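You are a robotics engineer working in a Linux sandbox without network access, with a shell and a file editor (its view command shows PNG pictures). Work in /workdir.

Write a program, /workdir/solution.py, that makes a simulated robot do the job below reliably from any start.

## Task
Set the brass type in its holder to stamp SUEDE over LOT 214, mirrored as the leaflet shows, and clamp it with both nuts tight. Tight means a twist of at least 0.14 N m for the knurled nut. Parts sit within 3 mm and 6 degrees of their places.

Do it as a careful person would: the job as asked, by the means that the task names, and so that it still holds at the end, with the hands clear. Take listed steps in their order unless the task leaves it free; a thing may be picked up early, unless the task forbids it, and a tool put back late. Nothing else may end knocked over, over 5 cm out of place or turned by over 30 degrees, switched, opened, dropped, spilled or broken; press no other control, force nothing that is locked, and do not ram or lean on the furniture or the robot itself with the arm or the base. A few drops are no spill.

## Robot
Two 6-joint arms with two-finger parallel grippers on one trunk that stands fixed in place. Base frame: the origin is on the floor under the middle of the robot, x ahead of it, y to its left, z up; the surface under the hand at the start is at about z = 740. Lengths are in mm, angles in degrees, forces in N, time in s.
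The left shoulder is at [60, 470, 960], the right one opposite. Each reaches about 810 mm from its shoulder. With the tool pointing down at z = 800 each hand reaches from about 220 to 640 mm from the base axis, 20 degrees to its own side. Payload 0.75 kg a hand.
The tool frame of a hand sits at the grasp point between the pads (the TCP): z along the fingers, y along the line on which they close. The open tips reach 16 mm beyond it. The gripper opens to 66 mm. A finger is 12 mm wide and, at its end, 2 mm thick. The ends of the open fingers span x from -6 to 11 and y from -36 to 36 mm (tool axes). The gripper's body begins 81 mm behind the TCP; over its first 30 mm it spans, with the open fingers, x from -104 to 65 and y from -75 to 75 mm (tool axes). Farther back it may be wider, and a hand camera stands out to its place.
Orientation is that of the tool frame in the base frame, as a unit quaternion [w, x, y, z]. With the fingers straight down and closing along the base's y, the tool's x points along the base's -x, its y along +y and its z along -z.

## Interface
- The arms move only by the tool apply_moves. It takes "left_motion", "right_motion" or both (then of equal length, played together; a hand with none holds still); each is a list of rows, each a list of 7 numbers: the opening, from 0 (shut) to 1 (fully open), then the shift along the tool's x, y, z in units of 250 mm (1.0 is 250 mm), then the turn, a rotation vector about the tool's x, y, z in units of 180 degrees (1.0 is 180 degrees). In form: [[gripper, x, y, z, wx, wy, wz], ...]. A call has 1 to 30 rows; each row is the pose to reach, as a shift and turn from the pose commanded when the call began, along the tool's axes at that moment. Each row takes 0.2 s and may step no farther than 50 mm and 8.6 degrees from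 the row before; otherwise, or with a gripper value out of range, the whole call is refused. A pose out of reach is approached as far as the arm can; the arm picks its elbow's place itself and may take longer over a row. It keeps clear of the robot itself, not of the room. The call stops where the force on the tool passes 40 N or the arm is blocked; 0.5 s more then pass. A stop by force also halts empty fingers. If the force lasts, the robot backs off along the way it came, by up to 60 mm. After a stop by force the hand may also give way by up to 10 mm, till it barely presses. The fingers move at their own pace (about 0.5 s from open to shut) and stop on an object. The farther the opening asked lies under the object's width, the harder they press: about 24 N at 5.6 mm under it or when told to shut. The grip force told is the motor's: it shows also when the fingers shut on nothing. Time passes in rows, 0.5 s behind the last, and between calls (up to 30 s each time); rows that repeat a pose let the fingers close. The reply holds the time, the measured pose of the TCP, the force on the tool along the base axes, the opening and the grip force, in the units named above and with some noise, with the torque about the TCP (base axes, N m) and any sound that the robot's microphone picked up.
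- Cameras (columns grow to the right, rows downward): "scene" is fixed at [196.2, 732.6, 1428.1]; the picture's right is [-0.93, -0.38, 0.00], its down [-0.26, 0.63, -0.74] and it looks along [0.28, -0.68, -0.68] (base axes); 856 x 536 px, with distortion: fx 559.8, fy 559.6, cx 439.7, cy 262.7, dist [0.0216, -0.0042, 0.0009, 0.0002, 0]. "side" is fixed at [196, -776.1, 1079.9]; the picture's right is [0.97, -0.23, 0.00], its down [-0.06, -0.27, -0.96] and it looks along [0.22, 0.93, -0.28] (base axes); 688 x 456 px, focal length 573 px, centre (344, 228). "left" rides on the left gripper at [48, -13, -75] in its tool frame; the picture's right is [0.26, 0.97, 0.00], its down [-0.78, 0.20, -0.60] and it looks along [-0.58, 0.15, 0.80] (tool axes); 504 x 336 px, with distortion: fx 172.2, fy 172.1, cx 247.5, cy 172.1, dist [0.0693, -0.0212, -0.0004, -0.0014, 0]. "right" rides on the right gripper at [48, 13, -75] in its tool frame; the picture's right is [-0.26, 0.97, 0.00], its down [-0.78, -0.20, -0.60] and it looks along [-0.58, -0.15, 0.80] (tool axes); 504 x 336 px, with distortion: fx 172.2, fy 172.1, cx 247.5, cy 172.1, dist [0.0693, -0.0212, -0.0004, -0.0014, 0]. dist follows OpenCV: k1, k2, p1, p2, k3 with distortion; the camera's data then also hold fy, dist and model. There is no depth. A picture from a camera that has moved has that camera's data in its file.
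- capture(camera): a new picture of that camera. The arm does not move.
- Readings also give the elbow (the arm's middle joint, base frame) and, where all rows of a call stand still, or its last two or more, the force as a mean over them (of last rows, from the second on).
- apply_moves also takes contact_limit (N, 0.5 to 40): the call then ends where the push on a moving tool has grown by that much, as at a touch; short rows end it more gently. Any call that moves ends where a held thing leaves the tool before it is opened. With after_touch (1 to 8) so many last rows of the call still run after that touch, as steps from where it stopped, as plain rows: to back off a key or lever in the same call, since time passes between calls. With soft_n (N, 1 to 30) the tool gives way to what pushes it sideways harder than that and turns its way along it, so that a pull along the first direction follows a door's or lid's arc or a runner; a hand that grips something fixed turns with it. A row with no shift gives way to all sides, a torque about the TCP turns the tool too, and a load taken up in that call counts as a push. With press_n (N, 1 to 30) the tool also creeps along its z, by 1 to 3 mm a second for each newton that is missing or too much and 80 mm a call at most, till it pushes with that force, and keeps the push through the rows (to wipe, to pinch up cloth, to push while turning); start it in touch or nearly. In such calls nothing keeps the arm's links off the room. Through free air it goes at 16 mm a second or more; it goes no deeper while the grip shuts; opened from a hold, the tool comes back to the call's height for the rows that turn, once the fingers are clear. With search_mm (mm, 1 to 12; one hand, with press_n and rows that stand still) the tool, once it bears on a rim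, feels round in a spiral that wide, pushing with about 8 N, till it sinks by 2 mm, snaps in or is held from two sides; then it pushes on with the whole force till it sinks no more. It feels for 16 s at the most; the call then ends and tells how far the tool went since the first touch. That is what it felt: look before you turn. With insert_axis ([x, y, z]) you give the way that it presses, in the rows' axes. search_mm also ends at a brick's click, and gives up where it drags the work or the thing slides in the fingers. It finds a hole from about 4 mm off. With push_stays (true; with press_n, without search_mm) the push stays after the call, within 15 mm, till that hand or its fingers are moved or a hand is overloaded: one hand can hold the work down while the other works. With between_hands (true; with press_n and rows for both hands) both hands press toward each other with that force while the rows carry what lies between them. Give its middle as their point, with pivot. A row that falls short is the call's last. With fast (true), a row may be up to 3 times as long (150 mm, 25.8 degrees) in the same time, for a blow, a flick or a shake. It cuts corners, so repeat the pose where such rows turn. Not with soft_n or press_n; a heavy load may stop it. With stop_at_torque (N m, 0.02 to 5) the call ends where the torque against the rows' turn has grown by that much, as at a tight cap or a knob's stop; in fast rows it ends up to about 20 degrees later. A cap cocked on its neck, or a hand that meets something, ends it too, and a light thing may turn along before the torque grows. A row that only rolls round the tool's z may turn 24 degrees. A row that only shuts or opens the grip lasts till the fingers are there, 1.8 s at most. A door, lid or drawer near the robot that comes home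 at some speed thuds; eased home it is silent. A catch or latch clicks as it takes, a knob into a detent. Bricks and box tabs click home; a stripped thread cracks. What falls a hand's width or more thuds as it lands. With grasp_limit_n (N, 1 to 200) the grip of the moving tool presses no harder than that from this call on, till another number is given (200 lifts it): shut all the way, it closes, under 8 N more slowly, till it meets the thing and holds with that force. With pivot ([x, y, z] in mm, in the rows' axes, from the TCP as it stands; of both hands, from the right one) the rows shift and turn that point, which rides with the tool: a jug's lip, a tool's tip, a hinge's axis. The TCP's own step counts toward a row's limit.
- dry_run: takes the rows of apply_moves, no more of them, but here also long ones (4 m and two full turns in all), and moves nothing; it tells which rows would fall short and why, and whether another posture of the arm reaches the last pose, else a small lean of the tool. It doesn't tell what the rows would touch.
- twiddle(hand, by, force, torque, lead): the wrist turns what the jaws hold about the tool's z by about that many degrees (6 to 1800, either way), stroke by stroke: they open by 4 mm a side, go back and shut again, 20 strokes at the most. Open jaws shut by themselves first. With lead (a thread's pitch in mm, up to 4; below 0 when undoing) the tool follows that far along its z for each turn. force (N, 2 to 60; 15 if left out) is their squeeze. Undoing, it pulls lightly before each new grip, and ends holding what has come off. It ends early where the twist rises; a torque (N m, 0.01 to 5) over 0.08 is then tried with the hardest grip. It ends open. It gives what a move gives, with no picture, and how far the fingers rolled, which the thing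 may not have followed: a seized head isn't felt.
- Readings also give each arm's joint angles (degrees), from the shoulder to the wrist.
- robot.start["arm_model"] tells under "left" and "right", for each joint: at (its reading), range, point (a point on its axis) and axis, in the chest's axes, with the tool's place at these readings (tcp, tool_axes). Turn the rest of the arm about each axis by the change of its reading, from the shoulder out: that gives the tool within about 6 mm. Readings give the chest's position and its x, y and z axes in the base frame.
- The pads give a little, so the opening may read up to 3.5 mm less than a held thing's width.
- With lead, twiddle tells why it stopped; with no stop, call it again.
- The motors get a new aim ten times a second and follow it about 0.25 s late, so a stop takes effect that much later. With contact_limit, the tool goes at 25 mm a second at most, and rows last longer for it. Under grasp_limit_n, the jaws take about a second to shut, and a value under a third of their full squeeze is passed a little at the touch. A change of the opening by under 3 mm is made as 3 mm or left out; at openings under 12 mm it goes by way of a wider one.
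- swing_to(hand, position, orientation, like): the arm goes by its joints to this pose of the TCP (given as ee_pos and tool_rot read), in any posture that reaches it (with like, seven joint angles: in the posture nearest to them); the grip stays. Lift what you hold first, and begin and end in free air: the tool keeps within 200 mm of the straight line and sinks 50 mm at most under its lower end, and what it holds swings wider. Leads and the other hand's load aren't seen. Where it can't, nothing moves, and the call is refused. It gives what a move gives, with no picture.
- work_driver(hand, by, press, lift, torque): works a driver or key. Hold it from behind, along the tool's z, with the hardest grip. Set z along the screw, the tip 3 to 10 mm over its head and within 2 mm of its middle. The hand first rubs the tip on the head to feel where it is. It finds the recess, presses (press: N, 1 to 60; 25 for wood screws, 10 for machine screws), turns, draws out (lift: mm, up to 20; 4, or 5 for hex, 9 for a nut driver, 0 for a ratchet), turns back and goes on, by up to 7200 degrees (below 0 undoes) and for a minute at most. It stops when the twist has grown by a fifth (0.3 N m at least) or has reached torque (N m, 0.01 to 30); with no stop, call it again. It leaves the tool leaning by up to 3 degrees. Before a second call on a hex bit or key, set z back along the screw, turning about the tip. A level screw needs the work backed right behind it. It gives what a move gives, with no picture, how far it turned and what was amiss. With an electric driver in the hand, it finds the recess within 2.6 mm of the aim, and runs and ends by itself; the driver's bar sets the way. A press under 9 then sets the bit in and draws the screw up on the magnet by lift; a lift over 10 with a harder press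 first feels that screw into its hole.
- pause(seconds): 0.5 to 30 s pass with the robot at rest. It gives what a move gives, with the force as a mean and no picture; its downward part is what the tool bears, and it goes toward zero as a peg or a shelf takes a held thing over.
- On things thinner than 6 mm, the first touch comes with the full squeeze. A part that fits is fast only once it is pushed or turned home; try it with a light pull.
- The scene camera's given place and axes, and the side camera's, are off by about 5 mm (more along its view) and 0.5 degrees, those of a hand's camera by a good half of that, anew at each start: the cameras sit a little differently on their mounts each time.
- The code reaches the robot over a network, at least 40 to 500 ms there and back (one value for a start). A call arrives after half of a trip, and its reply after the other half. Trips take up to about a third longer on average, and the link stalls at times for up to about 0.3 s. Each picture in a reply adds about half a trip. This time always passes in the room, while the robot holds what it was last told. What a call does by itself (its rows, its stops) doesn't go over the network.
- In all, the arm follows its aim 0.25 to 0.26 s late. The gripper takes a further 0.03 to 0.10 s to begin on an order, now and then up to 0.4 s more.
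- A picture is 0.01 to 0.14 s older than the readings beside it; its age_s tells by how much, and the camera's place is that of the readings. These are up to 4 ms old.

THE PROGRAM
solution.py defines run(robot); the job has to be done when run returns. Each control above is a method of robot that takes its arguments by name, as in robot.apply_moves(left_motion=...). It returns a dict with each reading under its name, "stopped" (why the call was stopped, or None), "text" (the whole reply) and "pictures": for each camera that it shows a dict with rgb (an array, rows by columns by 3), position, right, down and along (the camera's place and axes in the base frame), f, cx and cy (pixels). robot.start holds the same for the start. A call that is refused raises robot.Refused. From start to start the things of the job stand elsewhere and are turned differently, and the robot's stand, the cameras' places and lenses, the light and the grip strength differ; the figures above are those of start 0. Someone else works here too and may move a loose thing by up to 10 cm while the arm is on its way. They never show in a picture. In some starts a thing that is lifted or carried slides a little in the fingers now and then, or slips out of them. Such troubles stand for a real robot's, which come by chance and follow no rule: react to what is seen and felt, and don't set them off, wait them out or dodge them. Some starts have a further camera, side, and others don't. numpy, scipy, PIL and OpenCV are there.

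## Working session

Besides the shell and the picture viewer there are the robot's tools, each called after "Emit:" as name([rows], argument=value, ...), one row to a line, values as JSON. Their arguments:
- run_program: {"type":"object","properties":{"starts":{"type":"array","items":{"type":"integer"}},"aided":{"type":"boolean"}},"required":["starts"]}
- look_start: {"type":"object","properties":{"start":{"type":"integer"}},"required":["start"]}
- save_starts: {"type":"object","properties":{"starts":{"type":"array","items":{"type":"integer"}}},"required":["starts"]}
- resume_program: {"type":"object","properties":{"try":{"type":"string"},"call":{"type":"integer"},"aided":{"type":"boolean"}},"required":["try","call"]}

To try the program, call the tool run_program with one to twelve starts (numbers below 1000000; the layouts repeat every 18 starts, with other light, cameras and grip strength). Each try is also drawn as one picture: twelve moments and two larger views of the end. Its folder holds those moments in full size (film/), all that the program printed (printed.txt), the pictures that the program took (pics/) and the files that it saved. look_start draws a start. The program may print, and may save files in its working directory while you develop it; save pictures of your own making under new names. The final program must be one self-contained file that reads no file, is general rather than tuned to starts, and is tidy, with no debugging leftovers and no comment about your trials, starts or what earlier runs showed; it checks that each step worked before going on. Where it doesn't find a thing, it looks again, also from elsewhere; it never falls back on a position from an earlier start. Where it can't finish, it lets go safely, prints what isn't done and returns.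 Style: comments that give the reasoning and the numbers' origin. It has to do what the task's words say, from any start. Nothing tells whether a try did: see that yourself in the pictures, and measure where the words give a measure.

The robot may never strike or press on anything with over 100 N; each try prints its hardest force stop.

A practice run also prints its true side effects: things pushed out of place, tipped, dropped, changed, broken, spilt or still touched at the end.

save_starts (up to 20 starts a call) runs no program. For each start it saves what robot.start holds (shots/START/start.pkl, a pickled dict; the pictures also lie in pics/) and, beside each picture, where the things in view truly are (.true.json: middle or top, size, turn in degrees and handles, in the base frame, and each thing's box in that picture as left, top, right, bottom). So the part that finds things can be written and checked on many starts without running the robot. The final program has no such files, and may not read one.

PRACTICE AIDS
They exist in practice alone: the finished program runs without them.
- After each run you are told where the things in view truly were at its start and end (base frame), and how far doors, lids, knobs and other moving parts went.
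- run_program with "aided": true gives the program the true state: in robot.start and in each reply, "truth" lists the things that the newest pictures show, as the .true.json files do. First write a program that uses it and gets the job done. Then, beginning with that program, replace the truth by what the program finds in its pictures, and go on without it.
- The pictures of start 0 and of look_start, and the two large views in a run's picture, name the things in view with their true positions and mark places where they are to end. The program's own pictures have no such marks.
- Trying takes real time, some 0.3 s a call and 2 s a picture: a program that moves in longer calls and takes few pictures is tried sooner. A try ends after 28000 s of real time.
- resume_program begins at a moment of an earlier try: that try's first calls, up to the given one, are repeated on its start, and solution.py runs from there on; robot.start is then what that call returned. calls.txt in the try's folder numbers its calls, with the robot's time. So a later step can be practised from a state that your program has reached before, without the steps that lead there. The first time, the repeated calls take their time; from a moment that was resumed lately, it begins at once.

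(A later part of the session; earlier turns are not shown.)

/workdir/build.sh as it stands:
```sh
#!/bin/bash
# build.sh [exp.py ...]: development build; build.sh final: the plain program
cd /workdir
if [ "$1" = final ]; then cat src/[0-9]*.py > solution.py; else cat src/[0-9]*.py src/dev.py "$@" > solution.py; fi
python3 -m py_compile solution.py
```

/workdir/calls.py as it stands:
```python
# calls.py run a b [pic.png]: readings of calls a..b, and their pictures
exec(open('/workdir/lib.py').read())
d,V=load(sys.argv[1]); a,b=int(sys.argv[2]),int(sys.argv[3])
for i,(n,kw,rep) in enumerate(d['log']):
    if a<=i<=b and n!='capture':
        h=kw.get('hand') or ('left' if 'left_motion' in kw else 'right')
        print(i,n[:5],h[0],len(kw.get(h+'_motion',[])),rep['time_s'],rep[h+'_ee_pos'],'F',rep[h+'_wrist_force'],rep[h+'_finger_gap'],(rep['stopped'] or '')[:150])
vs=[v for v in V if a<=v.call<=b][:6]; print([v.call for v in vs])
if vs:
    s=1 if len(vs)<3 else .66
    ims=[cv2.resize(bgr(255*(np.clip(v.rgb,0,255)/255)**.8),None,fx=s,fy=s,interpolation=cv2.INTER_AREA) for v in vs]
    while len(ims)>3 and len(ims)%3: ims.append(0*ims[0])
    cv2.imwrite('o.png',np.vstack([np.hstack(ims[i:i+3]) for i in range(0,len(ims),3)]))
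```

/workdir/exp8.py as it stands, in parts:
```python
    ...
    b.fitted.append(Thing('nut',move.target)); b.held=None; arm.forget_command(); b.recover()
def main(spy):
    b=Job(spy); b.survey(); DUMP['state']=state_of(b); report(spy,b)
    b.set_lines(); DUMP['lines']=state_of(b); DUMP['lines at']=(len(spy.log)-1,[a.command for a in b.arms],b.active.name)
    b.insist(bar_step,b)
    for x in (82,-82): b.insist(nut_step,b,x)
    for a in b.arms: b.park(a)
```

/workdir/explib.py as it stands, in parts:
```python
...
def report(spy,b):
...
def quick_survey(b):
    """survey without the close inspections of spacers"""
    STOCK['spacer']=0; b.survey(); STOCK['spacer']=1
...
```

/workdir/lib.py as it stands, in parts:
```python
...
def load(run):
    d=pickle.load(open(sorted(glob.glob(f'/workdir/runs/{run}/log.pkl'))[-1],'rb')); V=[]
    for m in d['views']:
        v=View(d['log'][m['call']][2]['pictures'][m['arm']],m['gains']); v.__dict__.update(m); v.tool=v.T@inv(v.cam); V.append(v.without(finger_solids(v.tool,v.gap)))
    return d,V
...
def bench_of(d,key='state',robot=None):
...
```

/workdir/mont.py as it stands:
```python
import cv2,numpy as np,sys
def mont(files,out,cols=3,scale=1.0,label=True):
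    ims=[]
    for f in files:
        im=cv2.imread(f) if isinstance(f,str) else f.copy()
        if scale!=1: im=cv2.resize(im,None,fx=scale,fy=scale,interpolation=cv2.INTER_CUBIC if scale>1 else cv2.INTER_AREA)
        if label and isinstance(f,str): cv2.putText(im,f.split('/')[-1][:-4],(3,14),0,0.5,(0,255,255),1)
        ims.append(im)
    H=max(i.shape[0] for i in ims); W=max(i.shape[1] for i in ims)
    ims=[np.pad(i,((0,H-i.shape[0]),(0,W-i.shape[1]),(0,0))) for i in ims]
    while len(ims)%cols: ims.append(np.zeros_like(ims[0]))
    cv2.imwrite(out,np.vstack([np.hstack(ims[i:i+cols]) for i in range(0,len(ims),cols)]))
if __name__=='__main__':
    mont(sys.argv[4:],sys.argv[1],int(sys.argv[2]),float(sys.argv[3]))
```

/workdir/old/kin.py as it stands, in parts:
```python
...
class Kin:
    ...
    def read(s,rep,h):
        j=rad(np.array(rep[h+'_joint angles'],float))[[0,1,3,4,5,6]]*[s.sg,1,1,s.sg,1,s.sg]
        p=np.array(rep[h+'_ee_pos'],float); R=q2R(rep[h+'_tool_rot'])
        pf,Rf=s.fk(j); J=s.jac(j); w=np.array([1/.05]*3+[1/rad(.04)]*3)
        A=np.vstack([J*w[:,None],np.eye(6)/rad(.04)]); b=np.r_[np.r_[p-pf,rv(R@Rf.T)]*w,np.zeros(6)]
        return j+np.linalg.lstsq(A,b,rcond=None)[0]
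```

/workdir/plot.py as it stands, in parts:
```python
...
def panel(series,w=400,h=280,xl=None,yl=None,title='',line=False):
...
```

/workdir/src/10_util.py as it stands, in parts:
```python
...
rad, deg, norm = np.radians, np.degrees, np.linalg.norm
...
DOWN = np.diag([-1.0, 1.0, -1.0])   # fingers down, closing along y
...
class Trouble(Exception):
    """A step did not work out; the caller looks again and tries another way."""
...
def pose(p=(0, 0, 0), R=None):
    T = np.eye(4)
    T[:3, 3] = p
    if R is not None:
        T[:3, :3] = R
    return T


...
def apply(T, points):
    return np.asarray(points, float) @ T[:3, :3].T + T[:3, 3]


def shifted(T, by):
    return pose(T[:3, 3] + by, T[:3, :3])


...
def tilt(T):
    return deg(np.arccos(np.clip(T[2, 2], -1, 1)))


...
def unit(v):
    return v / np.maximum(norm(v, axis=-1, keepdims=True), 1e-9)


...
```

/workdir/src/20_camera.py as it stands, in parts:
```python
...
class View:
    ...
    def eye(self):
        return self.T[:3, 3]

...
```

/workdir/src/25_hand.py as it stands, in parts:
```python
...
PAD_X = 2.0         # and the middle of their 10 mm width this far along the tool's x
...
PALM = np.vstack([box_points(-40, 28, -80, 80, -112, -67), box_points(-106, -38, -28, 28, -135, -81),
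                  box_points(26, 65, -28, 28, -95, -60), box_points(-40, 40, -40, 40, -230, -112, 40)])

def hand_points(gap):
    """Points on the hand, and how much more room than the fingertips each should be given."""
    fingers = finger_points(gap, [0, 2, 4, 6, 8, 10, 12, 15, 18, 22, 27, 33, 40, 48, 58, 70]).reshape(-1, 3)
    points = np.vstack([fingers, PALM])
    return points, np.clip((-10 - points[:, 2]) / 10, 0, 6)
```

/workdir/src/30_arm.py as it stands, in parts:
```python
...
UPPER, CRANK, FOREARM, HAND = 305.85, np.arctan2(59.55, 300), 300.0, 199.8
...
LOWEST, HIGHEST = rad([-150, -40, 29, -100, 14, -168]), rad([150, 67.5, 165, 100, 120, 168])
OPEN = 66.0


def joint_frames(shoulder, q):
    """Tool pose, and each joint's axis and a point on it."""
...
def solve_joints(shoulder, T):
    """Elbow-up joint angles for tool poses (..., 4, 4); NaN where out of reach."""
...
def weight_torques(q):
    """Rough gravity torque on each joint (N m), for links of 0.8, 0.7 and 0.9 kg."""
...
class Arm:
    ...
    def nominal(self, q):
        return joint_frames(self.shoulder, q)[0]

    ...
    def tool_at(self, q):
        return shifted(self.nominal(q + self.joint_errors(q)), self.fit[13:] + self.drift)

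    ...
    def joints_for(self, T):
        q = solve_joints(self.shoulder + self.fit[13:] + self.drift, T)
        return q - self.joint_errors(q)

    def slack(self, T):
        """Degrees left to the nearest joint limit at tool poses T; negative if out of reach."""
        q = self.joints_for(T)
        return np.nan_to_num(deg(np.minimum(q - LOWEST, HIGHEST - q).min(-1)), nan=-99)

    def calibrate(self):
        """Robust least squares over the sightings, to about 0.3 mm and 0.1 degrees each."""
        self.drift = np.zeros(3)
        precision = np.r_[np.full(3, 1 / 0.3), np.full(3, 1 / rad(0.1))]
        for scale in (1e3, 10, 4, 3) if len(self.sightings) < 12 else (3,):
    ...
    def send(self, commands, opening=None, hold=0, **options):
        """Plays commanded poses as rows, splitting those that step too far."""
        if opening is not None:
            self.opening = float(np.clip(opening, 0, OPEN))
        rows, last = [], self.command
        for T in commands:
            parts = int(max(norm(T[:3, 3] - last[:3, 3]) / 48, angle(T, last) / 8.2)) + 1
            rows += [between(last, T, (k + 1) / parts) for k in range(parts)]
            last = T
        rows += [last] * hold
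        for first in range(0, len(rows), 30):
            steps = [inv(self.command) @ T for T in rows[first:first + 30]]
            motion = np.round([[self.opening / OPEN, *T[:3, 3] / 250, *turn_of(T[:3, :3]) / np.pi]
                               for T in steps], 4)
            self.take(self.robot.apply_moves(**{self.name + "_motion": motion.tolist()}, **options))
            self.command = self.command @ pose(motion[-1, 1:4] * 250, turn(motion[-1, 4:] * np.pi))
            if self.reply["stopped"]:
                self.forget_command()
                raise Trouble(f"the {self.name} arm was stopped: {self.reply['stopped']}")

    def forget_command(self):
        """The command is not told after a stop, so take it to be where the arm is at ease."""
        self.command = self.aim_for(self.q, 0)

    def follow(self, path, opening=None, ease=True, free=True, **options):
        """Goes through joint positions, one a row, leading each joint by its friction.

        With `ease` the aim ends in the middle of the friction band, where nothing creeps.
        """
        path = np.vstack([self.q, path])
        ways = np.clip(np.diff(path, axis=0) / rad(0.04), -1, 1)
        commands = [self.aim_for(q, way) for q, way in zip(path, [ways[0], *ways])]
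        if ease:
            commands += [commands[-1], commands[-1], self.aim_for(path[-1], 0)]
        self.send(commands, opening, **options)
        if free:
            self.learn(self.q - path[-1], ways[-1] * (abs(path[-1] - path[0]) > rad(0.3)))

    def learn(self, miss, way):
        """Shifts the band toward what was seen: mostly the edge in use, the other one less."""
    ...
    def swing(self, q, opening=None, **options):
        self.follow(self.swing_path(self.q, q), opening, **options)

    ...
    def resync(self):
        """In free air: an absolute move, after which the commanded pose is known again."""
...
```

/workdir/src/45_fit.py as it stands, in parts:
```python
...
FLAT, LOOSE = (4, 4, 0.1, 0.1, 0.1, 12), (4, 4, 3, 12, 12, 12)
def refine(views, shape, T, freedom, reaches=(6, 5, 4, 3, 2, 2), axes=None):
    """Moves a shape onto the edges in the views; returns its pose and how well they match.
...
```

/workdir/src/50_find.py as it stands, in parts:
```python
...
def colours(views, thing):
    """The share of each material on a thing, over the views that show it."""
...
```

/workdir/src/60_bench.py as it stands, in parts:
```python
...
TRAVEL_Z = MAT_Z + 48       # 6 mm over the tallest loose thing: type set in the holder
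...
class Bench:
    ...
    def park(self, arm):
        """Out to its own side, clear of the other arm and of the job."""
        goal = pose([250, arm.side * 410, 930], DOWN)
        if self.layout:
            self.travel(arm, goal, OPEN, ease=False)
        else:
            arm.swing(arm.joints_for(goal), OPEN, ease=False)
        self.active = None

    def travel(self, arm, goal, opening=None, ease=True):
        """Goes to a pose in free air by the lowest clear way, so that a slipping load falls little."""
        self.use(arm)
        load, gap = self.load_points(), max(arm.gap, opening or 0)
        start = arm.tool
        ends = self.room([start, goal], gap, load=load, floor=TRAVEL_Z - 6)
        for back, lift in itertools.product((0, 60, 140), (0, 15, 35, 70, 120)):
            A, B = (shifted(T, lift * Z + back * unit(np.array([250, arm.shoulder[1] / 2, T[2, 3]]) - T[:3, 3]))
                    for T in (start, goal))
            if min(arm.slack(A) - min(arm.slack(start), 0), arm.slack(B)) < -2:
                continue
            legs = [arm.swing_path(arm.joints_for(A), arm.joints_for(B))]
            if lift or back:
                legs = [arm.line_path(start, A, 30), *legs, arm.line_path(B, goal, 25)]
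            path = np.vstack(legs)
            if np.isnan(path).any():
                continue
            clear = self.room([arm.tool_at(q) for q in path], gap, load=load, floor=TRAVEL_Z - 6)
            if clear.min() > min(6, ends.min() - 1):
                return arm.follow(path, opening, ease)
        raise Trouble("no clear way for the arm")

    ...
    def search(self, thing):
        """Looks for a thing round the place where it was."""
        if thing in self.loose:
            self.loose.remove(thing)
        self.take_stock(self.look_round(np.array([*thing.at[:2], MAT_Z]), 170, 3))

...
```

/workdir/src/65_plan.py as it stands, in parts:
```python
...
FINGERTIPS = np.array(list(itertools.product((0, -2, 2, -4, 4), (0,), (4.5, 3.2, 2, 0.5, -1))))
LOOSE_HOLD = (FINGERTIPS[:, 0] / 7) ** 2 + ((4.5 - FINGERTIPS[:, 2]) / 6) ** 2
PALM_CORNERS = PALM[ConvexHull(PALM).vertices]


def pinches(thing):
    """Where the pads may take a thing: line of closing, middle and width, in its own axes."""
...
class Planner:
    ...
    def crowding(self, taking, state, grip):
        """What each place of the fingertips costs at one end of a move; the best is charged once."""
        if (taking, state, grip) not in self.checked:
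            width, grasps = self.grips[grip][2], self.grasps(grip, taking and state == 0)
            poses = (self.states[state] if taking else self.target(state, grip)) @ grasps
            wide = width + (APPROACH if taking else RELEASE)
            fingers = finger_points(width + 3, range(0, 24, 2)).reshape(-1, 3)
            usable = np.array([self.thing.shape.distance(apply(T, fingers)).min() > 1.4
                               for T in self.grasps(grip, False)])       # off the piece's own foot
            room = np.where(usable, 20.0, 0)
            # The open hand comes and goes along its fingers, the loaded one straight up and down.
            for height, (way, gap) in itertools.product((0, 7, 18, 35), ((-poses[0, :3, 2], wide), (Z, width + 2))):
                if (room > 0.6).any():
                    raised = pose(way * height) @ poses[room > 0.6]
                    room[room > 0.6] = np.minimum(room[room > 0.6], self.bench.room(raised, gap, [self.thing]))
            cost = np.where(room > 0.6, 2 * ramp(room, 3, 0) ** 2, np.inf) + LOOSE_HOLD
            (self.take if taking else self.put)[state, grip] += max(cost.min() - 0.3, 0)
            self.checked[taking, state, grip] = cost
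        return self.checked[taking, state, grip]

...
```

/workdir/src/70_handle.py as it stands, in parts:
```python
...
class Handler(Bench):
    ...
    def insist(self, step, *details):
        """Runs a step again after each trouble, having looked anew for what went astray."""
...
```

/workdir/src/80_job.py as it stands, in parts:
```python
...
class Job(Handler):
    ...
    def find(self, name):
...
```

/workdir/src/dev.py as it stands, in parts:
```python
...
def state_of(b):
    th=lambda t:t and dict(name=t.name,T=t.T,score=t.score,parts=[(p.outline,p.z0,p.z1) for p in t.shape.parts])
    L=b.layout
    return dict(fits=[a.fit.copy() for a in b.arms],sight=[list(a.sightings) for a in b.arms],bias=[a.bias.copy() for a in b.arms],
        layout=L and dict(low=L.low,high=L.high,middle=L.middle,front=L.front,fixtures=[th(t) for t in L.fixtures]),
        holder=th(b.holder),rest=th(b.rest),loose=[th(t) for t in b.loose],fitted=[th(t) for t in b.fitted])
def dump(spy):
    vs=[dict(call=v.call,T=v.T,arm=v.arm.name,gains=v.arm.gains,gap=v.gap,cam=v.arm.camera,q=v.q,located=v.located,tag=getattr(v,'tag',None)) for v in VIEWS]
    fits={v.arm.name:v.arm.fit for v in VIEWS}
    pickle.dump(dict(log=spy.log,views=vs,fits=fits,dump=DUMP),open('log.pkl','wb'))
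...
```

```bash
cd /workdir && cat > m24.py <<'E'
exec(open('/workdir/lib.py').read())
import re,collections
from plot import panel
d=pickle.load(open('runs/019_start0/log.pkl','rb'))
P=d['dump']['probe']
rows=[];free=[]
for n,A,B,t in P:
    m=re.search(r"short: row 2 \(row 2: the arm would meet the robot's body; short by ([\d.]+) mm",t)
    s=1 if n=='left' else -1
    if m:
        T=shifted(B,float(m[1])*unit((A-B)[:3,3])); rows.append((s,T,float(m[1])/norm((A-B)[:3,3])))
    elif 'every' in t: free.append((s,B))
    elif 'row 1' not in t: print(t[:150])
pts=hand_points(66)[0]
np.set_printoptions(precision=0)
for s,T,f in sorted(rows,key=lambda r:r[0]*r[1][1,3])[::6]:
    p=apply(T,pts); q=solve_joints(np.array([60,470*s,960.]),T)
    print(s,T[:3,3],'wrist',T[:3,3]-T[:3,2]*HAND,'minx',p[p[:,0].argmin()],'lean',round(180-tilt(T)),deg(q),round(f,2))
pickle.dump((rows,free),open('probe.pkl','wb'))
E
python3 m24.py; cat plot.py
```

```text
1 [ 184. -160.  844.] wrist [149. -20. 981.] minx [  89.  -15. 1005.] lean 47 [-80.  42.  81.  15.  11. -67.] 0.35
1 [260. -49. 759.] wrist [227. -45. 956.] minx [162. -75. 856.] lean 10 [-72.  53.  64.  10.  59. -25.] 0.49
-1 [221.  -2. 836.] wrist [ 208.  -14. 1035.] minx [129.  -5. 943.] lean 5 [ 72.  33.  85.  -3.  57. 146.] 0.48
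1 [239.  14. 789.] wrist [237.  50. 986.] minx [156.  55. 895.] lean 11 [-67.  35.  94.  -5.  42.  22.] 0.53
-1 [200. -35. 853.] wrist [ 168.  -13. 1050.] minx [ 110.  -26. 1072.] lean 11 [ 77.  31.  87. -11.  67. 110.] 0.33
1 [235.  48. 756.] wrist [255.  96. 949.] minx [165.  32. 836.] lean 15 [-63.  35. 103. -21.  34.   1.] 0.42
1 [202.  65. 863.] wrist [ 168.  159. 1035.] minx [ 94.  61. 999.] lean 30 [-71.  11. 124.   2.  16.  52.] 0.28
-1 [163. -84. 833.] wrist [ 241. -201.  975.] minx [ 109. -129.  920.] lean 45 [ 56.  19. 127.  75.  43. 116.] 0.26
-1 [247. -92. 819.] wrist [ 181. -148.  999.] minx [ 126. -123. 1020.] lean 26 [ 69.  18. 121. -36.  22.   1.] 0.43
-1 [209. -99. 810.] wrist [ 194. -132. 1007.] minx [ 132. -106.  900.] lean 11 [ 68.  19. 117.  -1.  33.  53.] 0.42
1 [294. 111. 751.] wrist [242. 136. 942.] minx [163.  78. 861.] lean 17 [-61.  31. 113.  25.  24.  55.] 0.52
1 [268. 116. 749.] wrist [196. 107. 935.] minx [132. 100. 943.] lean 21 [-70.  33. 112.  37.  36. -61.] 0.58
-1 [ 197. -129.  839.] wrist [ 207. -212. 1021.] minx [  92. -173.  914.] lean 25 [  60.    8.  131.   36.   25. -141.] 0.36
1 [227. 145. 778.] wrist [234.  67. 961.] minx [158. 120. 835.] lean 23 [-67.  36.  98.   8.  68. -95.] 0.3
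1 [243. 155. 777.] wrist [242. 147. 976.] minx [159. 182. 889.] lean 2 [ -61.   25.  116.    2.   41. -158.] 0.39
-1 [ 235. -168.  764.] wrist [ 248. -188.  962.] minx [ 157. -191.  834.] lean 7 [ 56.  23. 123.  12.  31. -35.] 0.56
-1 [ 221. -191.  822.] wrist [ 240. -266. 1006.] minx [ 138. -215.  894.] lean 23 [ 49.   7. 137.  42.  29. 131.] 0.52
-1 [ 253. -211.  780.] wrist [ 215. -199.  975.] minx [ 149. -175.  871.] lean 12 [ 60.  18. 129. -22.  32. -18.] 0.58
-1 [ 217. -228.  838.] wrist [ 240. -214. 1036.] minx [ 137. -211.  914.] lean 8 [ 55.   8. 127.   4.  52. -57.] 0.28
1 [213. 235. 834.] wrist [ 299.  267. 1011.] minx [168. 233. 932.] lean 28 [-40.  12. 128. -29.  58.  39.] 0.35
1 [253. 252. 765.] wrist [243. 245. 964.] minx [164. 265. 873.] lean 3 [ -51.   17.  134.    7.   28. -116.] 0.41
1 [256. 263. 773.] wrist [209. 267. 967.] minx [147. 265. 983.] lean 14 [-54.  13. 142.  33.  19. -42.] 0.52
-1 [ 226. -272.  806.] wrist [ 277. -278.  999.] minx [ 158. -292.  893.] lean 15 [ 41.  11. 133.  15.  47. 135.] 0.49
-1 [ 155. -285.  850.] wrist [ 189. -138.  981.] minx [  83. -223.  901.] lean 49 [ 69.  22. 119.  -6.  88. 150.] 0.07
1 [218. 300. 822.] wrist [ 289.  316. 1009.] minx [158. 309. 916.] lean 21 [-34.   7. 136. -19.  53.  98.] 0.4
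1 [207. 319. 823.] wrist [308. 389. 980.] minx [159. 401. 920.] lean 38 [ -18.   11.  140.  -35.   59. -131.] 0.23
-1 [ 173. -338.  850.] wrist [ 316. -387.  980.] minx [ 143. -319.  865.] lean 49 [ 18.  12. 138.  28.  74. 127.] 0.31
1 [169. 349. 872.] wrist [ 286.  446. 1002.] minx [143. 372. 853.] lean 50 [ -6.   2. 146. -34.  74.   8.] 0.12
-1 [ 115. -359.  893.] wrist [ 125. -341. 1092.] minx [  37. -328.  961.] lean 6 [ 63. -33. 154.   0.  65.   9.] 0.12
1 [212. 381. 832.] wrist [ 243.  355. 1028.] minx [136. 352. 909.] lean 12 [ -32.   -5.  147.    2.   50. -163.] 0.32
-1 [ 196. -393.  868.] wrist [ 236. -535. 1003.] minx [ 140. -455.  908.] lean 48 [-20.  -4. 154.  40.  68. -41.] 0.3
1 [287. 404. 755.] wrist [191. 325. 911.] minx [127. 334. 915.] lean 39 [-48.  24. 152.  88.  39. -73.] 0.09
1 [202. 417. 879.] wrist [ 240.  409. 1075.] minx [140. 450. 961.] lean 11 [-19. -19. 148.  -2.  62. -63.] 0.35
-1 [ 234. -424.  825.] wrist [ 219. -440. 1024.] minx [ 143. -414.  932.] lean 6 [ 11. -14. 158.   7.  31. -53.] 0.33
-1 [ 298. -430.  752.] wrist [ 236. -394.  939.] minx [ 171. -350.  839.] lean 21 [ 23.  15. 154. -98.  17. -13.] 0.18
-1 [ 233. -443.  752.] wrist [ 266. -455.  949.] minx [ 161. -456.  831.] lean 10 [  4.  13. 151.  10.  25. -81.] 0.36
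-1 [ 247. -455.  884.] wrist [ 152. -381. 1044.] minx [  88. -387. 1046.] lean 37 [ 44. -27. 162. -49.  52. -70.] 0.57
1 [243. 461. 801.] wrist [249. 501. 996.] minx [156. 486. 867.] lean 12 [  9.  -2. 154. -20.  33. 151.] 0.37
-1 [ 202. -468.  877.] wrist [ 190. -446. 1075.] minx [ 126. -470.  968.] lean 7 [ 10. -34. 158.  -8.  54. -18.] 0.15
1 [233. 476. 809.] wrist [ 259.  492. 1006.] minx [136. 471. 904.] lean 9 [   6.   -3.  152.   -6.   39. -160.] 0.43
-1 [ 223. -486.  762.] wrist [ 289. -451.  948.] minx [ 168. -449.  847.] lean 22 [  5.  16. 146. -14.  39. -38.] 0.41
1 [240. 496. 765.] wrist [280. 509. 961.] minx [151. 522. 865.] lean 12 [  10.   12.  148.   -3.   32. -142.] 0.36
1 [209. 509. 881.] wrist [ 181.  493. 1078.] minx [120. 460. 977.] lean 10 [ 11. -37. 159.   4.  49.  50.] 0.11
-1 [ 235. -514.  801.] wrist [ 240. -552.  997.] minx [ 152. -530.  868.] lean 11 [-25.  -1. 152.  17.  35.  30.] 0.41
1 [188. 520. 893.] wrist [ 275.  619. 1043.] minx [138. 560. 985.] lean 41 [ 35.  -1. 137.  -9.  84. -80.] 0.25
1 [200. 523. 827.] wrist [ 263.  595. 1002.] minx [153. 563. 896.] lean 29 [ 32.   4. 144.  -9.  60.  27.] 0.43
-1 [ 215. -529.  849.] wrist [ 217. -494. 1046.] minx [ 115. -471.  922.] lean 10 [  -9.  -21.  157.  -15.   44. -140.] 0.36
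-1 [ 211. -543.  858.] wrist [ 232. -483. 1047.] minx [ 136. -503.  924.] lean 18 [ -4. -18. 154. -23.  51. -46.] 0.26
-1 [ 154. -558.  876.] wrist [  59. -630. 1036.] minx [  -1. -652. 1028.] lean 37 [-90. -18. 157.  31.  68. -82.] 0.17
1 [151. 586. 862.] wrist [ 187.  584. 1058.] minx [ 79. 586. 943.] lean 10 [ 42. -21. 153.   9.  55. 107.] 0.19
1 [149. 598. 857.] wrist [ 197.  594. 1051.] minx [ 85. 576. 942.] lean 14 [ 42. -16. 152.  13.  55. -51.] 0.06
1 [222. 620. 768.] wrist [215. 610. 967.] minx [148. 608. 860.] lean 4 [ 42.   8. 151.   3.  17.  10.] 0.26
import cv2,numpy as np
COL=[(200,0,0),(0,0,220),(0,150,0),(0,150,220),(180,0,180),(100,100,100),(180,160,0)]
def panel(series,w=400,h=280,xl=None,yl=None,title='',line=False):
    im=np.full((h,w,3),255,np.uint8)
    X=np.concatenate([s[0] for s in series]);Y=np.concatenate([s[1] for s in series])
    xl=xl or (X.min(),X.max()); yl=yl or (Y.min(),Y.max())
    f=lambda x,y:(int(30+(x-xl[0])/(xl[1]-xl[0])*(w-35)),int(h-15-(y-yl[0])/(yl[1]-yl[0])*(h-30)))
    for ax,l in ((0,xl),(1,yl)):
        r=(l[1]-l[0])/5; e=10**np.floor(np.log10(r)); st=e*min([1,2,5,10],key=lambda a:abs(a*e-r))
        for t in np.arange(np.ceil(l[0]/st),l[1]/st)*st:
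            a,b=(f(t,yl[0]),f(t,yl[1])) if ax==0 else (f(xl[0],t),f(xl[1],t))
            cv2.line(im,a,b,(150,)*3 if abs(t)<1e-9 else (225,)*3); cv2.putText(im,'%g'%round(t,6),(a[0]-8,h-3) if ax==0 else (0,a[1]+4),0,.35,(0,0,0))
    for i,(x,y) in enumerate(series):
        for j,(a,b) in enumerate(zip(x,y)):
            cv2.circle(im,f(a,b),2,COL[i%7],-1)
            if line and j: cv2.line(im,f(x[j-1],y[j-1]),f(a,b),COL[i%7])
    cv2.putText(im,title,(35,11),0,.4,(0,0,0)); return im
```

```bash
cd /workdir && cat > m25.py <<'E'
exec(open('/workdir/lib.py').read())
for run in ('018_start0','018_start7','018_start4'):
    d=pickle.load(open(f'runs/{run}/log.pkl','rb')); F=d['dump']['follow']
    for key,sel in (('ease',lambda f:f['ease'] and f['free']),('noease',lambda f:not f['ease'] and f['free'])):
        fs=[f for f in F if sel(f) and (run[-1]!='4' or f['call']<76)]
        m=np.array([deg(f['q']-f['path'][-1]) for f in fs]); e=np.array([norm((joint_frames(f['shoulder'],f['q'])[0]-joint_frames(f['shoulder'],f['path'][-1])[0])[:3,3]) for f in fs])
        print(run,key,len(fs),'rms',m.std(0),'max',abs(m).max(0),'mm',np.percentile(e,[50,90,100]))
    if run[-1]!='4':
      for f in F:
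        e=norm((joint_frames(f['shoulder'],f['q'])[0]-joint_frames(f['shoulder'],f['path'][-1])[0])[:3,3])
        if f['ease'] and f['free'] and e>3: print(f['call'],len(f['path']),round(e,1),'want',deg(f['path'][-1]-f['q0']),'miss',deg(f['q']-f['path'][-1]),'bias',deg(f['bias'][:,1:3]).ravel())
xs=[]
for s in range(18):
    for f in glob.glob(f'shots/{s}/pics/*scene.true.json'):
        t=json.load(open(f)); t=t['things'] if isinstance(t,dict) else t
        xs.append(min(x['centre'][0] for x in t))
print(xs)
E
python3 m25.py
```

```text
018_start0 ease 47 rms [0.14 0.22 0.36 0.35 0.26 0.43] max [0.35 0.55 1.15 1.75 0.73 1.79] mm [2.1  2.89 7.22]
018_start0 noease 26 rms [0.15 0.22 0.28 0.18 0.29 0.28] max [0.34 0.67 0.74 0.37 0.62 0.58] mm [1.73 3.09 3.96]
70 9 3.3 want [  2.58  45.78 -31.47  13.25 -23.05  -2.38] miss [ 0.19  0.55 -0.33 -0.14 -0.24  0.24] bias [ 0.12 -0.36  0.24 -0.06]
83 1 5.9 want [ 0.02  0.    0.24 -0.09 -0.14  0.24] miss [-0.03  0.    0.82 -0.08 -0.16  0.37] bias [ 0.08 -0.41  0.22 -0.17]
95 6 7.2 want [-18.96  18.41 -28.65  12.76  11.72 -27.58] miss [ 0.1  -0.49 -0.43 -0.21  0.48  0.45] bias [-0.25  0.06 -0.15  0.02]
141 10 3.6 want [ 32.66  25.55 -36.17 -45.82  35.34  33.78] miss [-0.17  0.4   0.19  0.05  0.16 -0.1 ] bias [-0.1   0.21 -0.05  0.12]
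018_start7 ease 123 rms [0.08 0.17 0.21 0.13 0.18 0.19] max [0.29 0.51 0.76 0.47 0.48 0.58] mm [1.22 2.21 3.35]
018_start7 noease 60 rms [0.14 0.19 0.31 0.12 0.24 0.26] max [0.74 0.45 0.83 0.26 0.64 0.78] mm [1.45 2.24 6.27]
61 26 3.0 want [ -3.91  -6.67   8.11  22.04 -10.89 136.82] miss [ 0.2  -0.04  0.23  0.34  0.09 -0.26] bias [-0.13  0.15 -0.24  0.29]
68 11 3.2 want [ -3.17  11.06 -23.65   1.55  32.48  68.78] miss [ 0.03  0.    0.62 -0.09 -0.48  0.07] bias [-0.06  0.11 -0.16  0.13]
229 1 3.1 want [-0.    0.02  0.22 -0.1   0.12  0.36] miss [ 0.02 -0.09  0.62 -0.15 -0.3   0.19] bias [-0.05 -0.27 -0.08 -0.11]
245 1 3.4 want [ 0.   -0.12 -0.01  0.01  0.12  0.05] miss [-0.   -0.36  0.01  0.05  0.1  -0.02] bias [-0.05 -0.1  -0.02  0.07]
018_start4 ease 15 rms [0.1  0.18 0.2  0.19 0.21 0.2 ] max [0.23 0.47 0.49 0.39 0.48 0.5 ] mm [1.45 2.4  3.59]
018_start4 noease 23 rms [0.1  0.17 0.25 0.23 0.18 0.3 ] max [0.2  0.52 0.95 0.77 0.35 0.89] mm [0.93 1.7  5.05]
[281.0, 350.0, 293.0, 335.0, 290.0, 335.0, 337.0, 329.0, 295.0, 284.0, 350.0, 332.0, 338.0, 308.0, 282.0, 360.0, 278.0, 388.0]
```

```bash
cd /workdir && python3 - <<'E'
import re
def sub(f,a,b,c=1):
    s=open(f).read(); assert a in s,(f,a); open(f,'w').write(s.replace(a,b,c))
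sub('src/25_hand.py','''

def hand_points''','''PALM_CORNERS = PALM[ConvexHull(PALM).vertices]


def hand_points''')
sub('src/65_plan.py','PALM_CORNERS = PALM[ConvexHull(PALM).vertices]\n','')
sub('src/30_arm.py','OPEN = 66.0\n','OPEN = 66.0\nTRUNK_X = 180.0     # by dry_run, the robot keeps its hands ahead of x = 171 at the most\n')
sub('src/30_arm.py','''        """Degrees left to the nearest joint limit at tool poses T; negative if out of reach."""
        q = self.joints_for(T)
        return np.nan_to_num(deg(np.minimum(q - LOWEST, HIGHEST - q).min(-1)), nan=-99)
''','''        """Degrees left to the nearest joint limit at tool poses T; negative if out of reach.

        The trunk is a limit too; 3 mm from it count as a degree.
        """
        q = self.joints_for(T)
        ahead = (T[..., 0, :3] @ PALM_CORNERS.T).min(-1) + T[..., 0, 3] - self.fit[13] - TRUNK_X
        return np.nan_to_num(np.minimum(deg(np.minimum(q - LOWEST, HIGHEST - q).min(-1)), ahead / 3), nan=-99)
''')
sub('src/30_arm.py','''            if self.reply["stopped"]:
                self.forget_command()
                raise Trouble(f"the {self.name} arm was stopped: {self.reply['stopped']}")
''','''            if self.reply["stopped"] or "out of reach" in self.reply["text"]:
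                self.forget_command()
                raise Trouble(f"the {self.name} arm was stopped: {self.reply['stopped'] or 'out of reach'}")
''')
sub('src/30_arm.py','''        if free:
            self.learn''','''        if free:
            if abs(self.q - path[-1]).max() > rad(3):       # free moves end within a degree
                raise Trouble(f"the {self.name} arm did not get where it was sent")
            self.learn''')
sub('src/60_bench.py','goal = pose([250, arm.side * 410, 930], DOWN)','goal = pose([270, arm.side * 410, 930], DOWN)')
sub('src/60_bench.py','''            clear = self.room([arm.tool_at(q) for q in path], gap, load=load, floor=TRAVEL_Z - 6)
            if clear.min() > min(6, ends.min() - 1):''','''            poses = np.array([arm.tool_at(q) for q in path])
            clear = self.room(poses, gap, load=load, floor=TRAVEL_Z - 6)
            if clear.min() > min(6, ends.min() - 1) and arm.slack(poses).min() > min(arm.slack(start), 0) - 2:''')
sub('src/65_plan.py','''            room = np.where(usable, 20.0, 0)
''','''            if self.thing.name == "nut":                                 # on the wrist's axis
                usable &= FINGERTIPS[:, 0] == PAD_X
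            room = np.where(usable, 20.0, 0)
''')
E
python3 - <<'E'
s=open('/workdir/exp8.py').read()
i=s.index('def main')
open('/workdir/exp7.py','w').write(s[:i]+'''def main(spy):
    b=Job(spy); quick_survey(b); DUMP['state']=state_of(b); report(spy,b)
    b.insist(bar_step,b)
    for x in (82,-82): b.insist(nut_step,b,x)
    for a in b.arms: b.park(a)
''')
E
./build.sh explib.py exp7.py
```

```text
(no output)
```

Emit:
run_program(starts=[0,7], aided=true)

```text
start 0: the program ran to its end; ended at 343 s after 135 calls; force stops 0; side effects: none; picture: runs/020_start0/film.png
truly, at the start (base frame, mm): type holder middle [375.0, 50.0, 759.0], turned -8.0 degrees; brass type middle [342.0, -41.0, 753.0], turned 138.0 degrees; brass type middle [538.0, 245.0, 753.0], turned 177.0 degrees; brass type middle [587.0, -142.0, 753.0], turned -11.0 degrees; brass type middle [541.0, 339.0, 753.0], turned -7.0 degrees; brass type middle [281.0, 394.0, 753.0], turned -89.0 degrees; brass type middle [315.0, -152.0, 753.0], turned -3.0 degrees; brass type middle [329.0, 293.0, 753.0], turned 4.0 degrees; brass type middle [521.0, -95.0, 753.0], turned -120.0 degrees; spacer block middle [484.0, 307.0, 750.0], turned -131.0 degrees; brass type middle [308.0, 201.0, 753.0], turned -166.0 degrees; brass type middle [512.0, -155.0, 753.0], turned 16.0 degrees; brass type middle [363.0, 155.0, 753.0], turned 41.0 degrees; clamp bar middle [535.0, 70.0, 758.0], turned -90.0 degrees; knurled nut middle [467.0, 413.0, 751.0], turned -118.0 degrees; knurled nut middle [388.0, -304.0, 744.0], turned 95.0 degrees
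truly, at the end (base frame, mm): type holder middle [375.0, 50.0, 759.0], turned -8.0 degrees; brass type middle [342.0, -41.0, 753.0], turned 138.0 degrees; brass type middle [538.0, 245.0, 753.0], turned 177.0 degrees; brass type middle [587.0, -142.0, 753.0], turned -11.0 degrees; brass type middle [541.0, 339.0, 753.0], turned -7.0 degrees; brass type middle [281.0, 394.0, 753.0], turned -89.0 degrees; brass type middle [315.0, -152.0, 753.0], turned -3.0 degrees; brass type middle [329.0, 293.0, 753.0], turned 4.0 degrees; brass type middle [521.0, -95.0, 753.0], turned -120.0 degrees; spacer block middle [484.0, 307.0, 750.0], turned -131.0 degrees; brass type middle [308.0, 201.0, 753.0], turned -166.0 degrees; brass type middle [512.0, -155.0, 753.0], turned 16.0 degrees; brass type middle [363.0, 155.0, 753.0], turned 41.0 degrees; clamp bar middle [535.0, 70.0, 758.0], turned -90.0 degrees; knurled nut middle [467.0, 413.0, 751.0], turned -118.0 degrees; knurled nut middle [388.0, -304.0, 744.0], turned 95.0 degrees
EXC Trouble('no bar was found')

start 7: the program ran to its end; ended at 398 s after 172 calls; force stops 0; side effects: none; picture: runs/020_start7/film.png
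truly, at the start (base frame, mm): type holder middle [400.0, 200.0, 759.0], turned -1.0 degrees; brass type middle [460.0, -117.0, 763.0], turned 144.0 degrees; brass type middle [578.0, 447.0, 753.0], turned 154.0 degrees; brass type middle [439.0, 108.0, 753.0], turned 5.0 degrees; brass type middle [329.0, 399.0, 753.0], turned 31.0 degrees; brass type middle [515.0, 412.0, 753.0], turned 93.0 degrees; brass type middle [557.0, -18.0, 753.0], turned -129.0 degrees; brass type middle [564.0, 331.0, 753.0], turned -107.0 degrees; brass type middle [492.0, 113.0, 753.0], turned 168.0 degrees; spacer block middle [474.0, 408.0, 760.0], turned -143.0 degrees; brass type middle [524.0, 281.0, 753.0], turned 43.0 degrees; brass type middle [467.0, 63.0, 753.0], turned -77.0 degrees; brass type middle [330.0, -167.0, 753.0], turned -152.0 degrees; clamp bar middle [552.0, 151.0, 758.0], turned -90.0 degrees; knurled nut middle [631.0, 488.0, 744.0], turned 89.0 degrees; knurled nut middle [509.0, -153.0, 744.0], turned 176.0 degrees
truly, at the end (base frame, mm): type holder middle [400.0, 200.0, 759.0], turned -1.0 degrees; brass type middle [460.0, -117.0, 763.0], turned 144.0 degrees; brass type middle [578.0, 447.0, 753.0], turned 154.0 degrees; brass type middle [439.0, 108.0, 753.0], turned 5.0 degrees; brass type middle [329.0, 399.0, 753.0], turned 31.0 degrees; brass type middle [515.0, 412.0, 753.0], turned 93.0 degrees; brass type middle [557.0, -18.0, 753.0], turned -129.0 degrees; brass type middle [564.0, 331.0, 753.0], turned -107.0 degrees; brass type middle [492.0, 113.0, 753.0], turned 168.0 degrees; spacer block middle [474.0, 408.0, 760.0], turned -143.0 degrees; brass type middle [524.0, 281.0, 753.0], turned 43.0 degrees; brass type middle [467.0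, 63.0, 753.0], turned -77.0 degrees; brass type middle [330.0, -167.0, 753.0], turned -152.0 degrees; clamp bar middle [552.0, 151.0, 758.0], turned -90.0 degrees; knurled nut middle [631.0, 488.0, 744.0], turned 89.0 degrees; knurled nut middle [509.0, -153.0, 744.0], turned 176.0 degrees
EXC Trouble('no bar was found')
```

```bash
cd /workdir && cut -c1-520 runs/020_start0/say.txt runs/020_start7/say.txt
```

```text
[59 139s] off [-18.82  30.33   0.  ] holder [376.41  53.57 763.46] -8.4 [375.0, 50.0, 759.0] -8.0 0.59 bar 0.48
[59 139s] S:20 d1.0 s0.95; U:22 d0.4 s0.96; E:19 d0.6 s0.96; D:22 d1.3 s0.97; E:19 d1.4 s0.96; L:15 d1.2 s0.96; O:18 d0.3 s0.95; T:16 d0.9 s0.92; MISSED spacer block [484.0, 307.0, 750.0]; 2:15 d0.3 s0.96; 1:12 d0.9 s0.96; 4:17 d0.8 s0.96; nut:22 d0.9 s0.47 T53/50; nut:22 d0.9 s0.66
[62 150s] TROUBLE the bar is not where it was expected
[127 332s] TROUBLE no bar was found
[129 335s] TROUBLE no bar was found
[131 338s] TROUBLE no bar was found
[133 340s] TROUBLE no bar was found
[135 343s] TROUBLE no bar was found
[135 343s] Traceback (most recent call last):
  File "solution.py", line 1814, in run
    try: main(spy)
         ~~~~^^^^^
  File "solution.py", line 1893, in main
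    b.insist(bar_step,b)
    ~~~~~~~~^^^^^^^^^^^^
  File "solution.py", line 1693, in insist
    return step(*details)
  File "solution.py", line 1853, in bar_step
    bar=b.find('bar')
  File "solution.py", line 1723, in find
    raise Trouble(f"no {name} was found")
<run_path>.Trouble: no bar was found

[93 223s] off [-18.51  30.74   0.  ] holder [400.19 202.58 763.32] -1.2 [400.0, 200.0, 759.0] -1.0 0.51 bar 0.45
[93 223s] S:20 d0.5 s0.94; U:22 d0.6 s0.90; E:19 d0.6 s0.95; D:22 d0.6 s0.90; E:19 d0.9 s0.94; L:15 d1.1 s0.95; O:18 d0.2 s0.96; T:16 d1.1 s0.97; MISSED spacer block [474.0, 408.0, 760.0]; 2:15 d1.0 s0.94; 1:12 d0.5 s0.97; 4:17 d0.6 s0.96; nut:22 d1.0 s0.51; nut:22 d0.8 s0.64
[101 239s] TROUBLE the bar is not where it was expected
[163 387s] TROUBLE no bar was found
[166 391s] TROUBLE no bar was found
[168 393s] TROUBLE no bar was found
[170 396s] TROUBLE no bar was found
[172 398s] TROUBLE no bar was found
[172 398s] Traceback (most recent call last):
  File "solution.py", line 1814, in run
    try: main(spy)
         ~~~~^^^^^
  File "solution.py", line 1893, in main
    b.insist(bar_step,b)
    ~~~~~~~~^^^^^^^^^^^^
  File "solution.py", line 1693, in insist
    return step(*details)
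  File "solution.py", line 1853, in bar_step
    bar=b.find('bar')
  File "solution.py", line 1723, in find
    raise Trouble(f"no {name} was found")
<run_path>.Trouble: no bar was found
```

```bash
cd /workdir && python3 calls.py 020_start0 59 64; cat > m26.py <<'E'
exec(open('/workdir/lib.py').read())
for run,c in (('020_start0',62),('020_start7',101)):
    d,V=load(run); b=bench_of(d); v=[v for v in V if v.call<=c][-1]; v.arm=b.arms[v.arm=='right']; bar=b.find('bar')
    T,s=refine([v],bar.shape,bar.T,FLAT,axes=np.eye(3)); print(v.call,s,(T-bar.T)[:3,3],colours([v],bar))
E
python3 m26.py
```

```text
60 apply r 22 145.1 [291.1, -441.5, 929.8] F [9.8, 2.5, 0.2] 65.9 
61 apply l 21 150.1 [528.8, 78.4, 811.2] F [-6.5, 4.1, -1.6] 32.9 
63 apply l 4 152.1 [529.5, 79.0, 811.6] F [10.0, -8.6, -0.6] 40.0 
64 apply l 2 153.3 [530.5, 77.9, 817.9] F [6.2, -5.8, -6.1] 40.0 
[59, 62]
62 0.46752234524806363 [ 0.88 -0.55  0.01] {'mat': np.float64(1.0), 'gold': np.float64(0.0), 'red': np.float64(0.0), 'blue': np.float64(0.1875), 'brass': np.float64(0.0), 'black': np.float64(0.0), 'grey': np.float64(0.0), 'wood': np.float64(0.0)}
95 0.45272293901899174 [ 0.61 -0.43  0.01] {'mat': np.float64(0.9790849673202614), 'gold': np.float64(0.0), 'red': np.float64(0.0), 'blue': np.float64(0.7421568627450981), 'brass': np.float64(0.0), 'black': np.float64(0.0), 'grey': np.float64(0.0), 'wood': np.float64(0.0)}
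```

View /workdir/o.png

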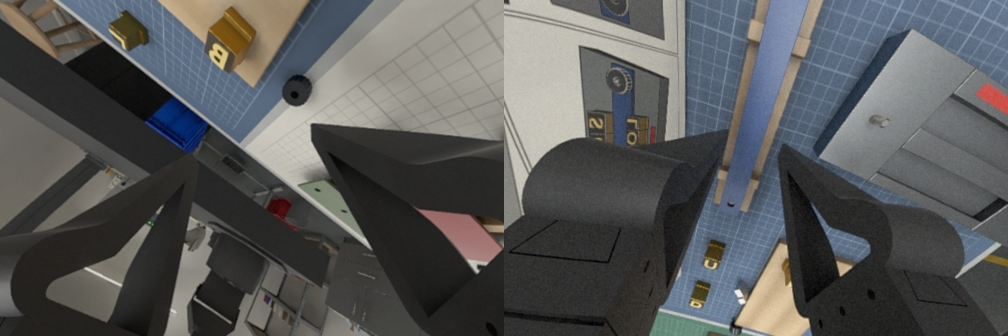

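```bash
cd /workdir && python3 calls.py 020_start7 94 103
```

```text
94 apply l 24 228.6 [543.7, 149.7, 814.8] F [-15.1, 10.7, -2.5] 33.0 
96 apply l 2 230.0 [545.3, 151.4, 804.7] F [5.6, -5.9, 4.2] 33.0 
97 apply l 8 232.3 [550.1, 154.4, 778.2] F [-5.0, 5.1, 0.0] 33.0 
98 apply l 5 233.9 [550.1, 153.0, 779.6] F [10.9, -8.0, -0.3] 33.0 
99 apply l 5 235.5 [549.4, 153.1, 776.0] F [16.9, -12.8, -1.6] 33.0 
100 apply l 5 237.2 [551.1, 153.2, 781.4] F [-2.4, 3.2, 0.0] 33.0 
101 apply l 4 238.8 [550.4, 153.3, 781.7] F [-12.3, 8.6, 0.5] 0.0 
102 apply l 4 240.9 [550.1, 153.5, 781.9] F [-11.9, 8.6, 0.5] 24.9 
103 apply l 4 242.3 [550.1, 154.0, 814.1] F [-3.0, 1.7, -6.6] 24.9 
[95]
```

```bash
cd /workdir && cat > m27.py <<'E'
exec(open('/workdir/lib.py').read())
d=pickle.load(open(f'runs/{sys.argv[1]}/log.pkl','rb')); F=d['dump']['follow']
for f in F:
    if int(sys.argv[2])<=f['call']<=int(sys.argv[3]):
        rep=d['log'][f['call']][2]; T,ax,pt=joint_frames(f['shoulder'],f['q'])
        J=np.c_[np.cross(ax,T[:3,3]-pt)/1000,ax]; tau=J@np.r_[rep[f['arm']+'_wrist_force'],rep[f['arm']+'_moment']]
        aim=solve_joints(f['shoulder'],f['cmd'])
        print(f['call'],'want',deg(f['path'][-1]-f['q0']),'miss',deg(f['q']-f['path'][-1]),'\n    q-aim',deg(f['q']-aim),'tau',tau,'bias',deg(f['bias'][:,1:3]).ravel())
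print(deg(f['q']),weight_torques(f['q']))
E
python3 m27.py 020_start7 93 103; cat m22.py | head -30
```

```text
94 want [ -7.78  18.94 -44.6   63.24  20.99  34.96] miss [-0.11  0.23 -0.66 -0.08  0.69 -0.04] 
    q-aim [-0.09  1.99 -0.32 -0.13  0.69 -0.09] tau [ 0.31  3.85  5.26 -0.21  3.41 -0.01] bias [ 0.09 -0.32 -0.01 -0.18]
96 want [ 0.1   0.64  0.43  0.14 -1.37 -0.23] miss [ 0.14 -0.01  0.41 -0.08 -0.27  0.14] 
    q-aim [ 0.01  0.57  0.18 -0.28  0.06  0.26] tau [-1.01 -3.4  -3.09 -0.18 -1.33 -0.03] bias [ 0.09 -0.18 -0.02 -0.1 ]
97 want [ 0.42  2.82 -0.19  0.24 -2.81 -0.2 ] miss [ 0.09 -0.27  0.34 -0.06 -0.24 -0.06] 
    q-aim [ 0.1   1.57  0.6  -0.11 -0.12 -0.13] tau [0.87 1.11 1.8  0.24 1.25 0.02] bias [-0.01 -0.18 -0.07 -0.1 ]
98 want [-0.09  0.27 -0.34  0.06  0.24  0.06] miss [-0.07 -0.26  0.07  0.07 -0.07 -0.01] 
    q-aim [-0.03  1.49  0.35  0.01 -0.03 -0.09] tau [-0.47 -2.04 -3.44  0.17 -2.47  0.04] bias [-0.01 -0.16 -0.07 -0.07]
99 want [ 0.07  0.26 -0.07 -0.07  0.07  0.01] miss [-0.06  0.09  0.05 -0.04 -0.2   0.17] 
    q-aim [-0.02  1.86  0.34 -0.11 -0.15  0.11] tau [-0.86 -2.72 -5.21  0.08 -3.97 -0.01] bias [-0.01 -0.16 -0.07 -0.07]
100 want [ 0.06 -0.09 -0.05  0.04  0.2  -0.17] miss [ 0.01 -0.45  0.07  0.04 -0.13  0.08] 
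    q-aim [ 0.05  1.32  0.36 -0.02 -0.08  0.02] tau [0.77 0.5  0.87 0.28 0.59 0.01] bias [-0.01 -0.16 -0.07 -0.07]
103 want [ 0.   -2.55 -1.21 -0.21  3.7   0.76] miss [ 0.01 -0.14  0.24  0.14 -0.11  0.08] 
    q-aim [ 0.05  2.88  0.92  0.22 -0.19 -0.17] tau [-0.14  4.07  2.57 -0.2   0.43 -0.01] bias [-0.01 -0.16 -0.07 -0.07]
[ -1.35  44.75  70.85  12.28  45.21 -78.16] [ 0.    8.56  3.58 -0.11  0.25  0.  ]
exec(open('/workdir/lib.py').read())
R_=Rotation
S=[]
for run in ('018_start7','018_start0'):
    d=pickle.load(open(f'runs/{run}/log.pkl','rb')); b=bench_of(d)
    for f in d['dump']['follow']:
        h=f['arm']; arm=b.arms[h=='right']; n,kw,rep=d['log'][f['call']]
        w=f['path'][-1]-f['q0']; lastw=f['path'][-1]-(f['path'][-3] if len(f['path'])>2 else f['q0'])
        if not(f['free'] and abs(deg(f['q']-f['path'][-1])).max()<1.5 and (abs(deg(w))>.7).sum()>=5 and (w*lastw>0).all()): continue
        rows=np.array(kw[h+'_motion']); k=-2 if f['ease'] else -1
        if len(rows)<3: continue
        P=lambda r: pose(r[1:4]*250,turn(r[4:]*np.pi))
        C0=f['cmd']@inv(P(rows[-1])); C=C0@P(rows[k])
        arm.bias[:]=0; A=arm.aim_for(f['q'],np.sign(w))
        S.append((C0,C,A,rows[k],len(rows),f['call']))
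print(len(S))
E=np.array([deg(turn_of(A[:3,:3]@C[:3,:3].T)) for C0,C,A,*_ in S]); D=np.array([(A-C)[:3,3] for C0,C,A,*_ in S])
print('rot sd',E.std(0),'pos sd',D.std(0),'lag1',[np.corrcoef(E[1:,i],E[:-1,i])[0,1].round(2) for i in range(3)])
def test(name,fn):
    Pd=np.array([deg(turn_of(fn(*s)@s[1][:3,:3].T)) for s in S]); print(name,'sd',Pd.std().round(2),'corr',np.corrcoef(Pd.ravel(),(E-E.mean(0)).ravel())[0,1].round(2))
rq=lambda v,s:np.round(v/s)*s
for s in (.005,.01,.02): test(f'quat{s}',lambda C0,C,*_:R_.from_quat(rq(R_.from_matrix(C[:3,:3]).as_quat(),s)).as_matrix())
for s in (.5,1): test(f'euler{s}',lambda C0,C,*_:R_.from_euler('xyz',rq(R_.from_matrix(C[:3,:3]).as_euler('xyz',True),s),True).as_matrix())
for s in (.01,.02): test(f'rotvec{s}',lambda C0,C,*_:turn(rq(turn_of(C[:3,:3]),s)))
for s in (.01,.02): test(f'matrix{s}',lambda C0,C,*_:nearest_rotation(rq(C[:3,:3],s)))
for s in (.002,1/256,.005,2/255,.01): test(f'rel{s:.4f}',lambda C0,C,A,r,*_:C0[:3,:3]@turn(rq(r[4:],s)*np.pi))
V=np.array([deg(turn_of(C[:3,:3]@C0[:3,:3].T)) for C0,C,*_ in S]); print('with motion',np.corrcoef(np.sign(V).ravel(),E.ravel())[0,1])
print(np.percentile(norm(E-E.mean(0),axis=1),[10,25,50,75,90,100]))
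```

```bash
cd /workdir && cat > exp10.py <<'E'
def main(spy):
    b=Job(spy); out=DUMP['stairs']={}
    for a in b.arms: a.resync()
    arm=b.arms[0]; b.park(b.arms[1])
    q0=arm.joints_for(pose([420,250,850],DOWN))
    for j,step in ((5,.1),(4,.1),(2,.1),(1,.1),(0,.05),(2,-.3),(1,.3)):
        arm.swing(q0); arm.resync(); aim=solve_joints(arm.shoulder,arm.command)
        aim[j]+=rad(2*np.sign(step)); arm.send([arm.nominal(aim)]); L=[]
        for k in range(28):
            aim[j]+=rad(step); arm.send([arm.nominal(aim)]); L.append((aim.copy(),arm.q.copy()))
        out[j,step]=np.array(L)
    for ax,step in ((0,.4),(2,-.5)):
        arm.swing(q0); arm.resync(); T=shifted(arm.command,np.eye(3)[ax]*step*30); arm.send([T]); L=[]
        for k in range(28):
            T=shifted(T,np.eye(3)[ax]*step); arm.send([T]); L.append((solve_joints(arm.shoulder,T),arm.q.copy()))
        out['xyz'[ax],step]=np.array(L)
E
./build.sh explib.py exp10.py; cat > m28.py <<'E'
exec(open('/workdir/lib.py').read())
from plot import panel
d=pickle.load(open(sorted(glob.glob(f'runs/{sys.argv[1]}*/log.pkl'))[-1],'rb')); ims=[]
for k,L in d['dump']['stairs'].items():
    e=deg(L[:,1]-L[:,0]); n=np.arange(len(e))
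    ims.append(panel([(n,e[:,j]-e[:,j].mean()+j*.6) for j in range(6)],title=str(k),line=True,w=330,h=330,yl=(-.5,3.5)))
while len(ims)%3: ims.append(0*ims[0])
cv2.imwrite('o.png',np.vstack([np.hstack(ims[i:i+3]) for i in range(0,len(ims),3)]))
E
```

```text
(no output)
```

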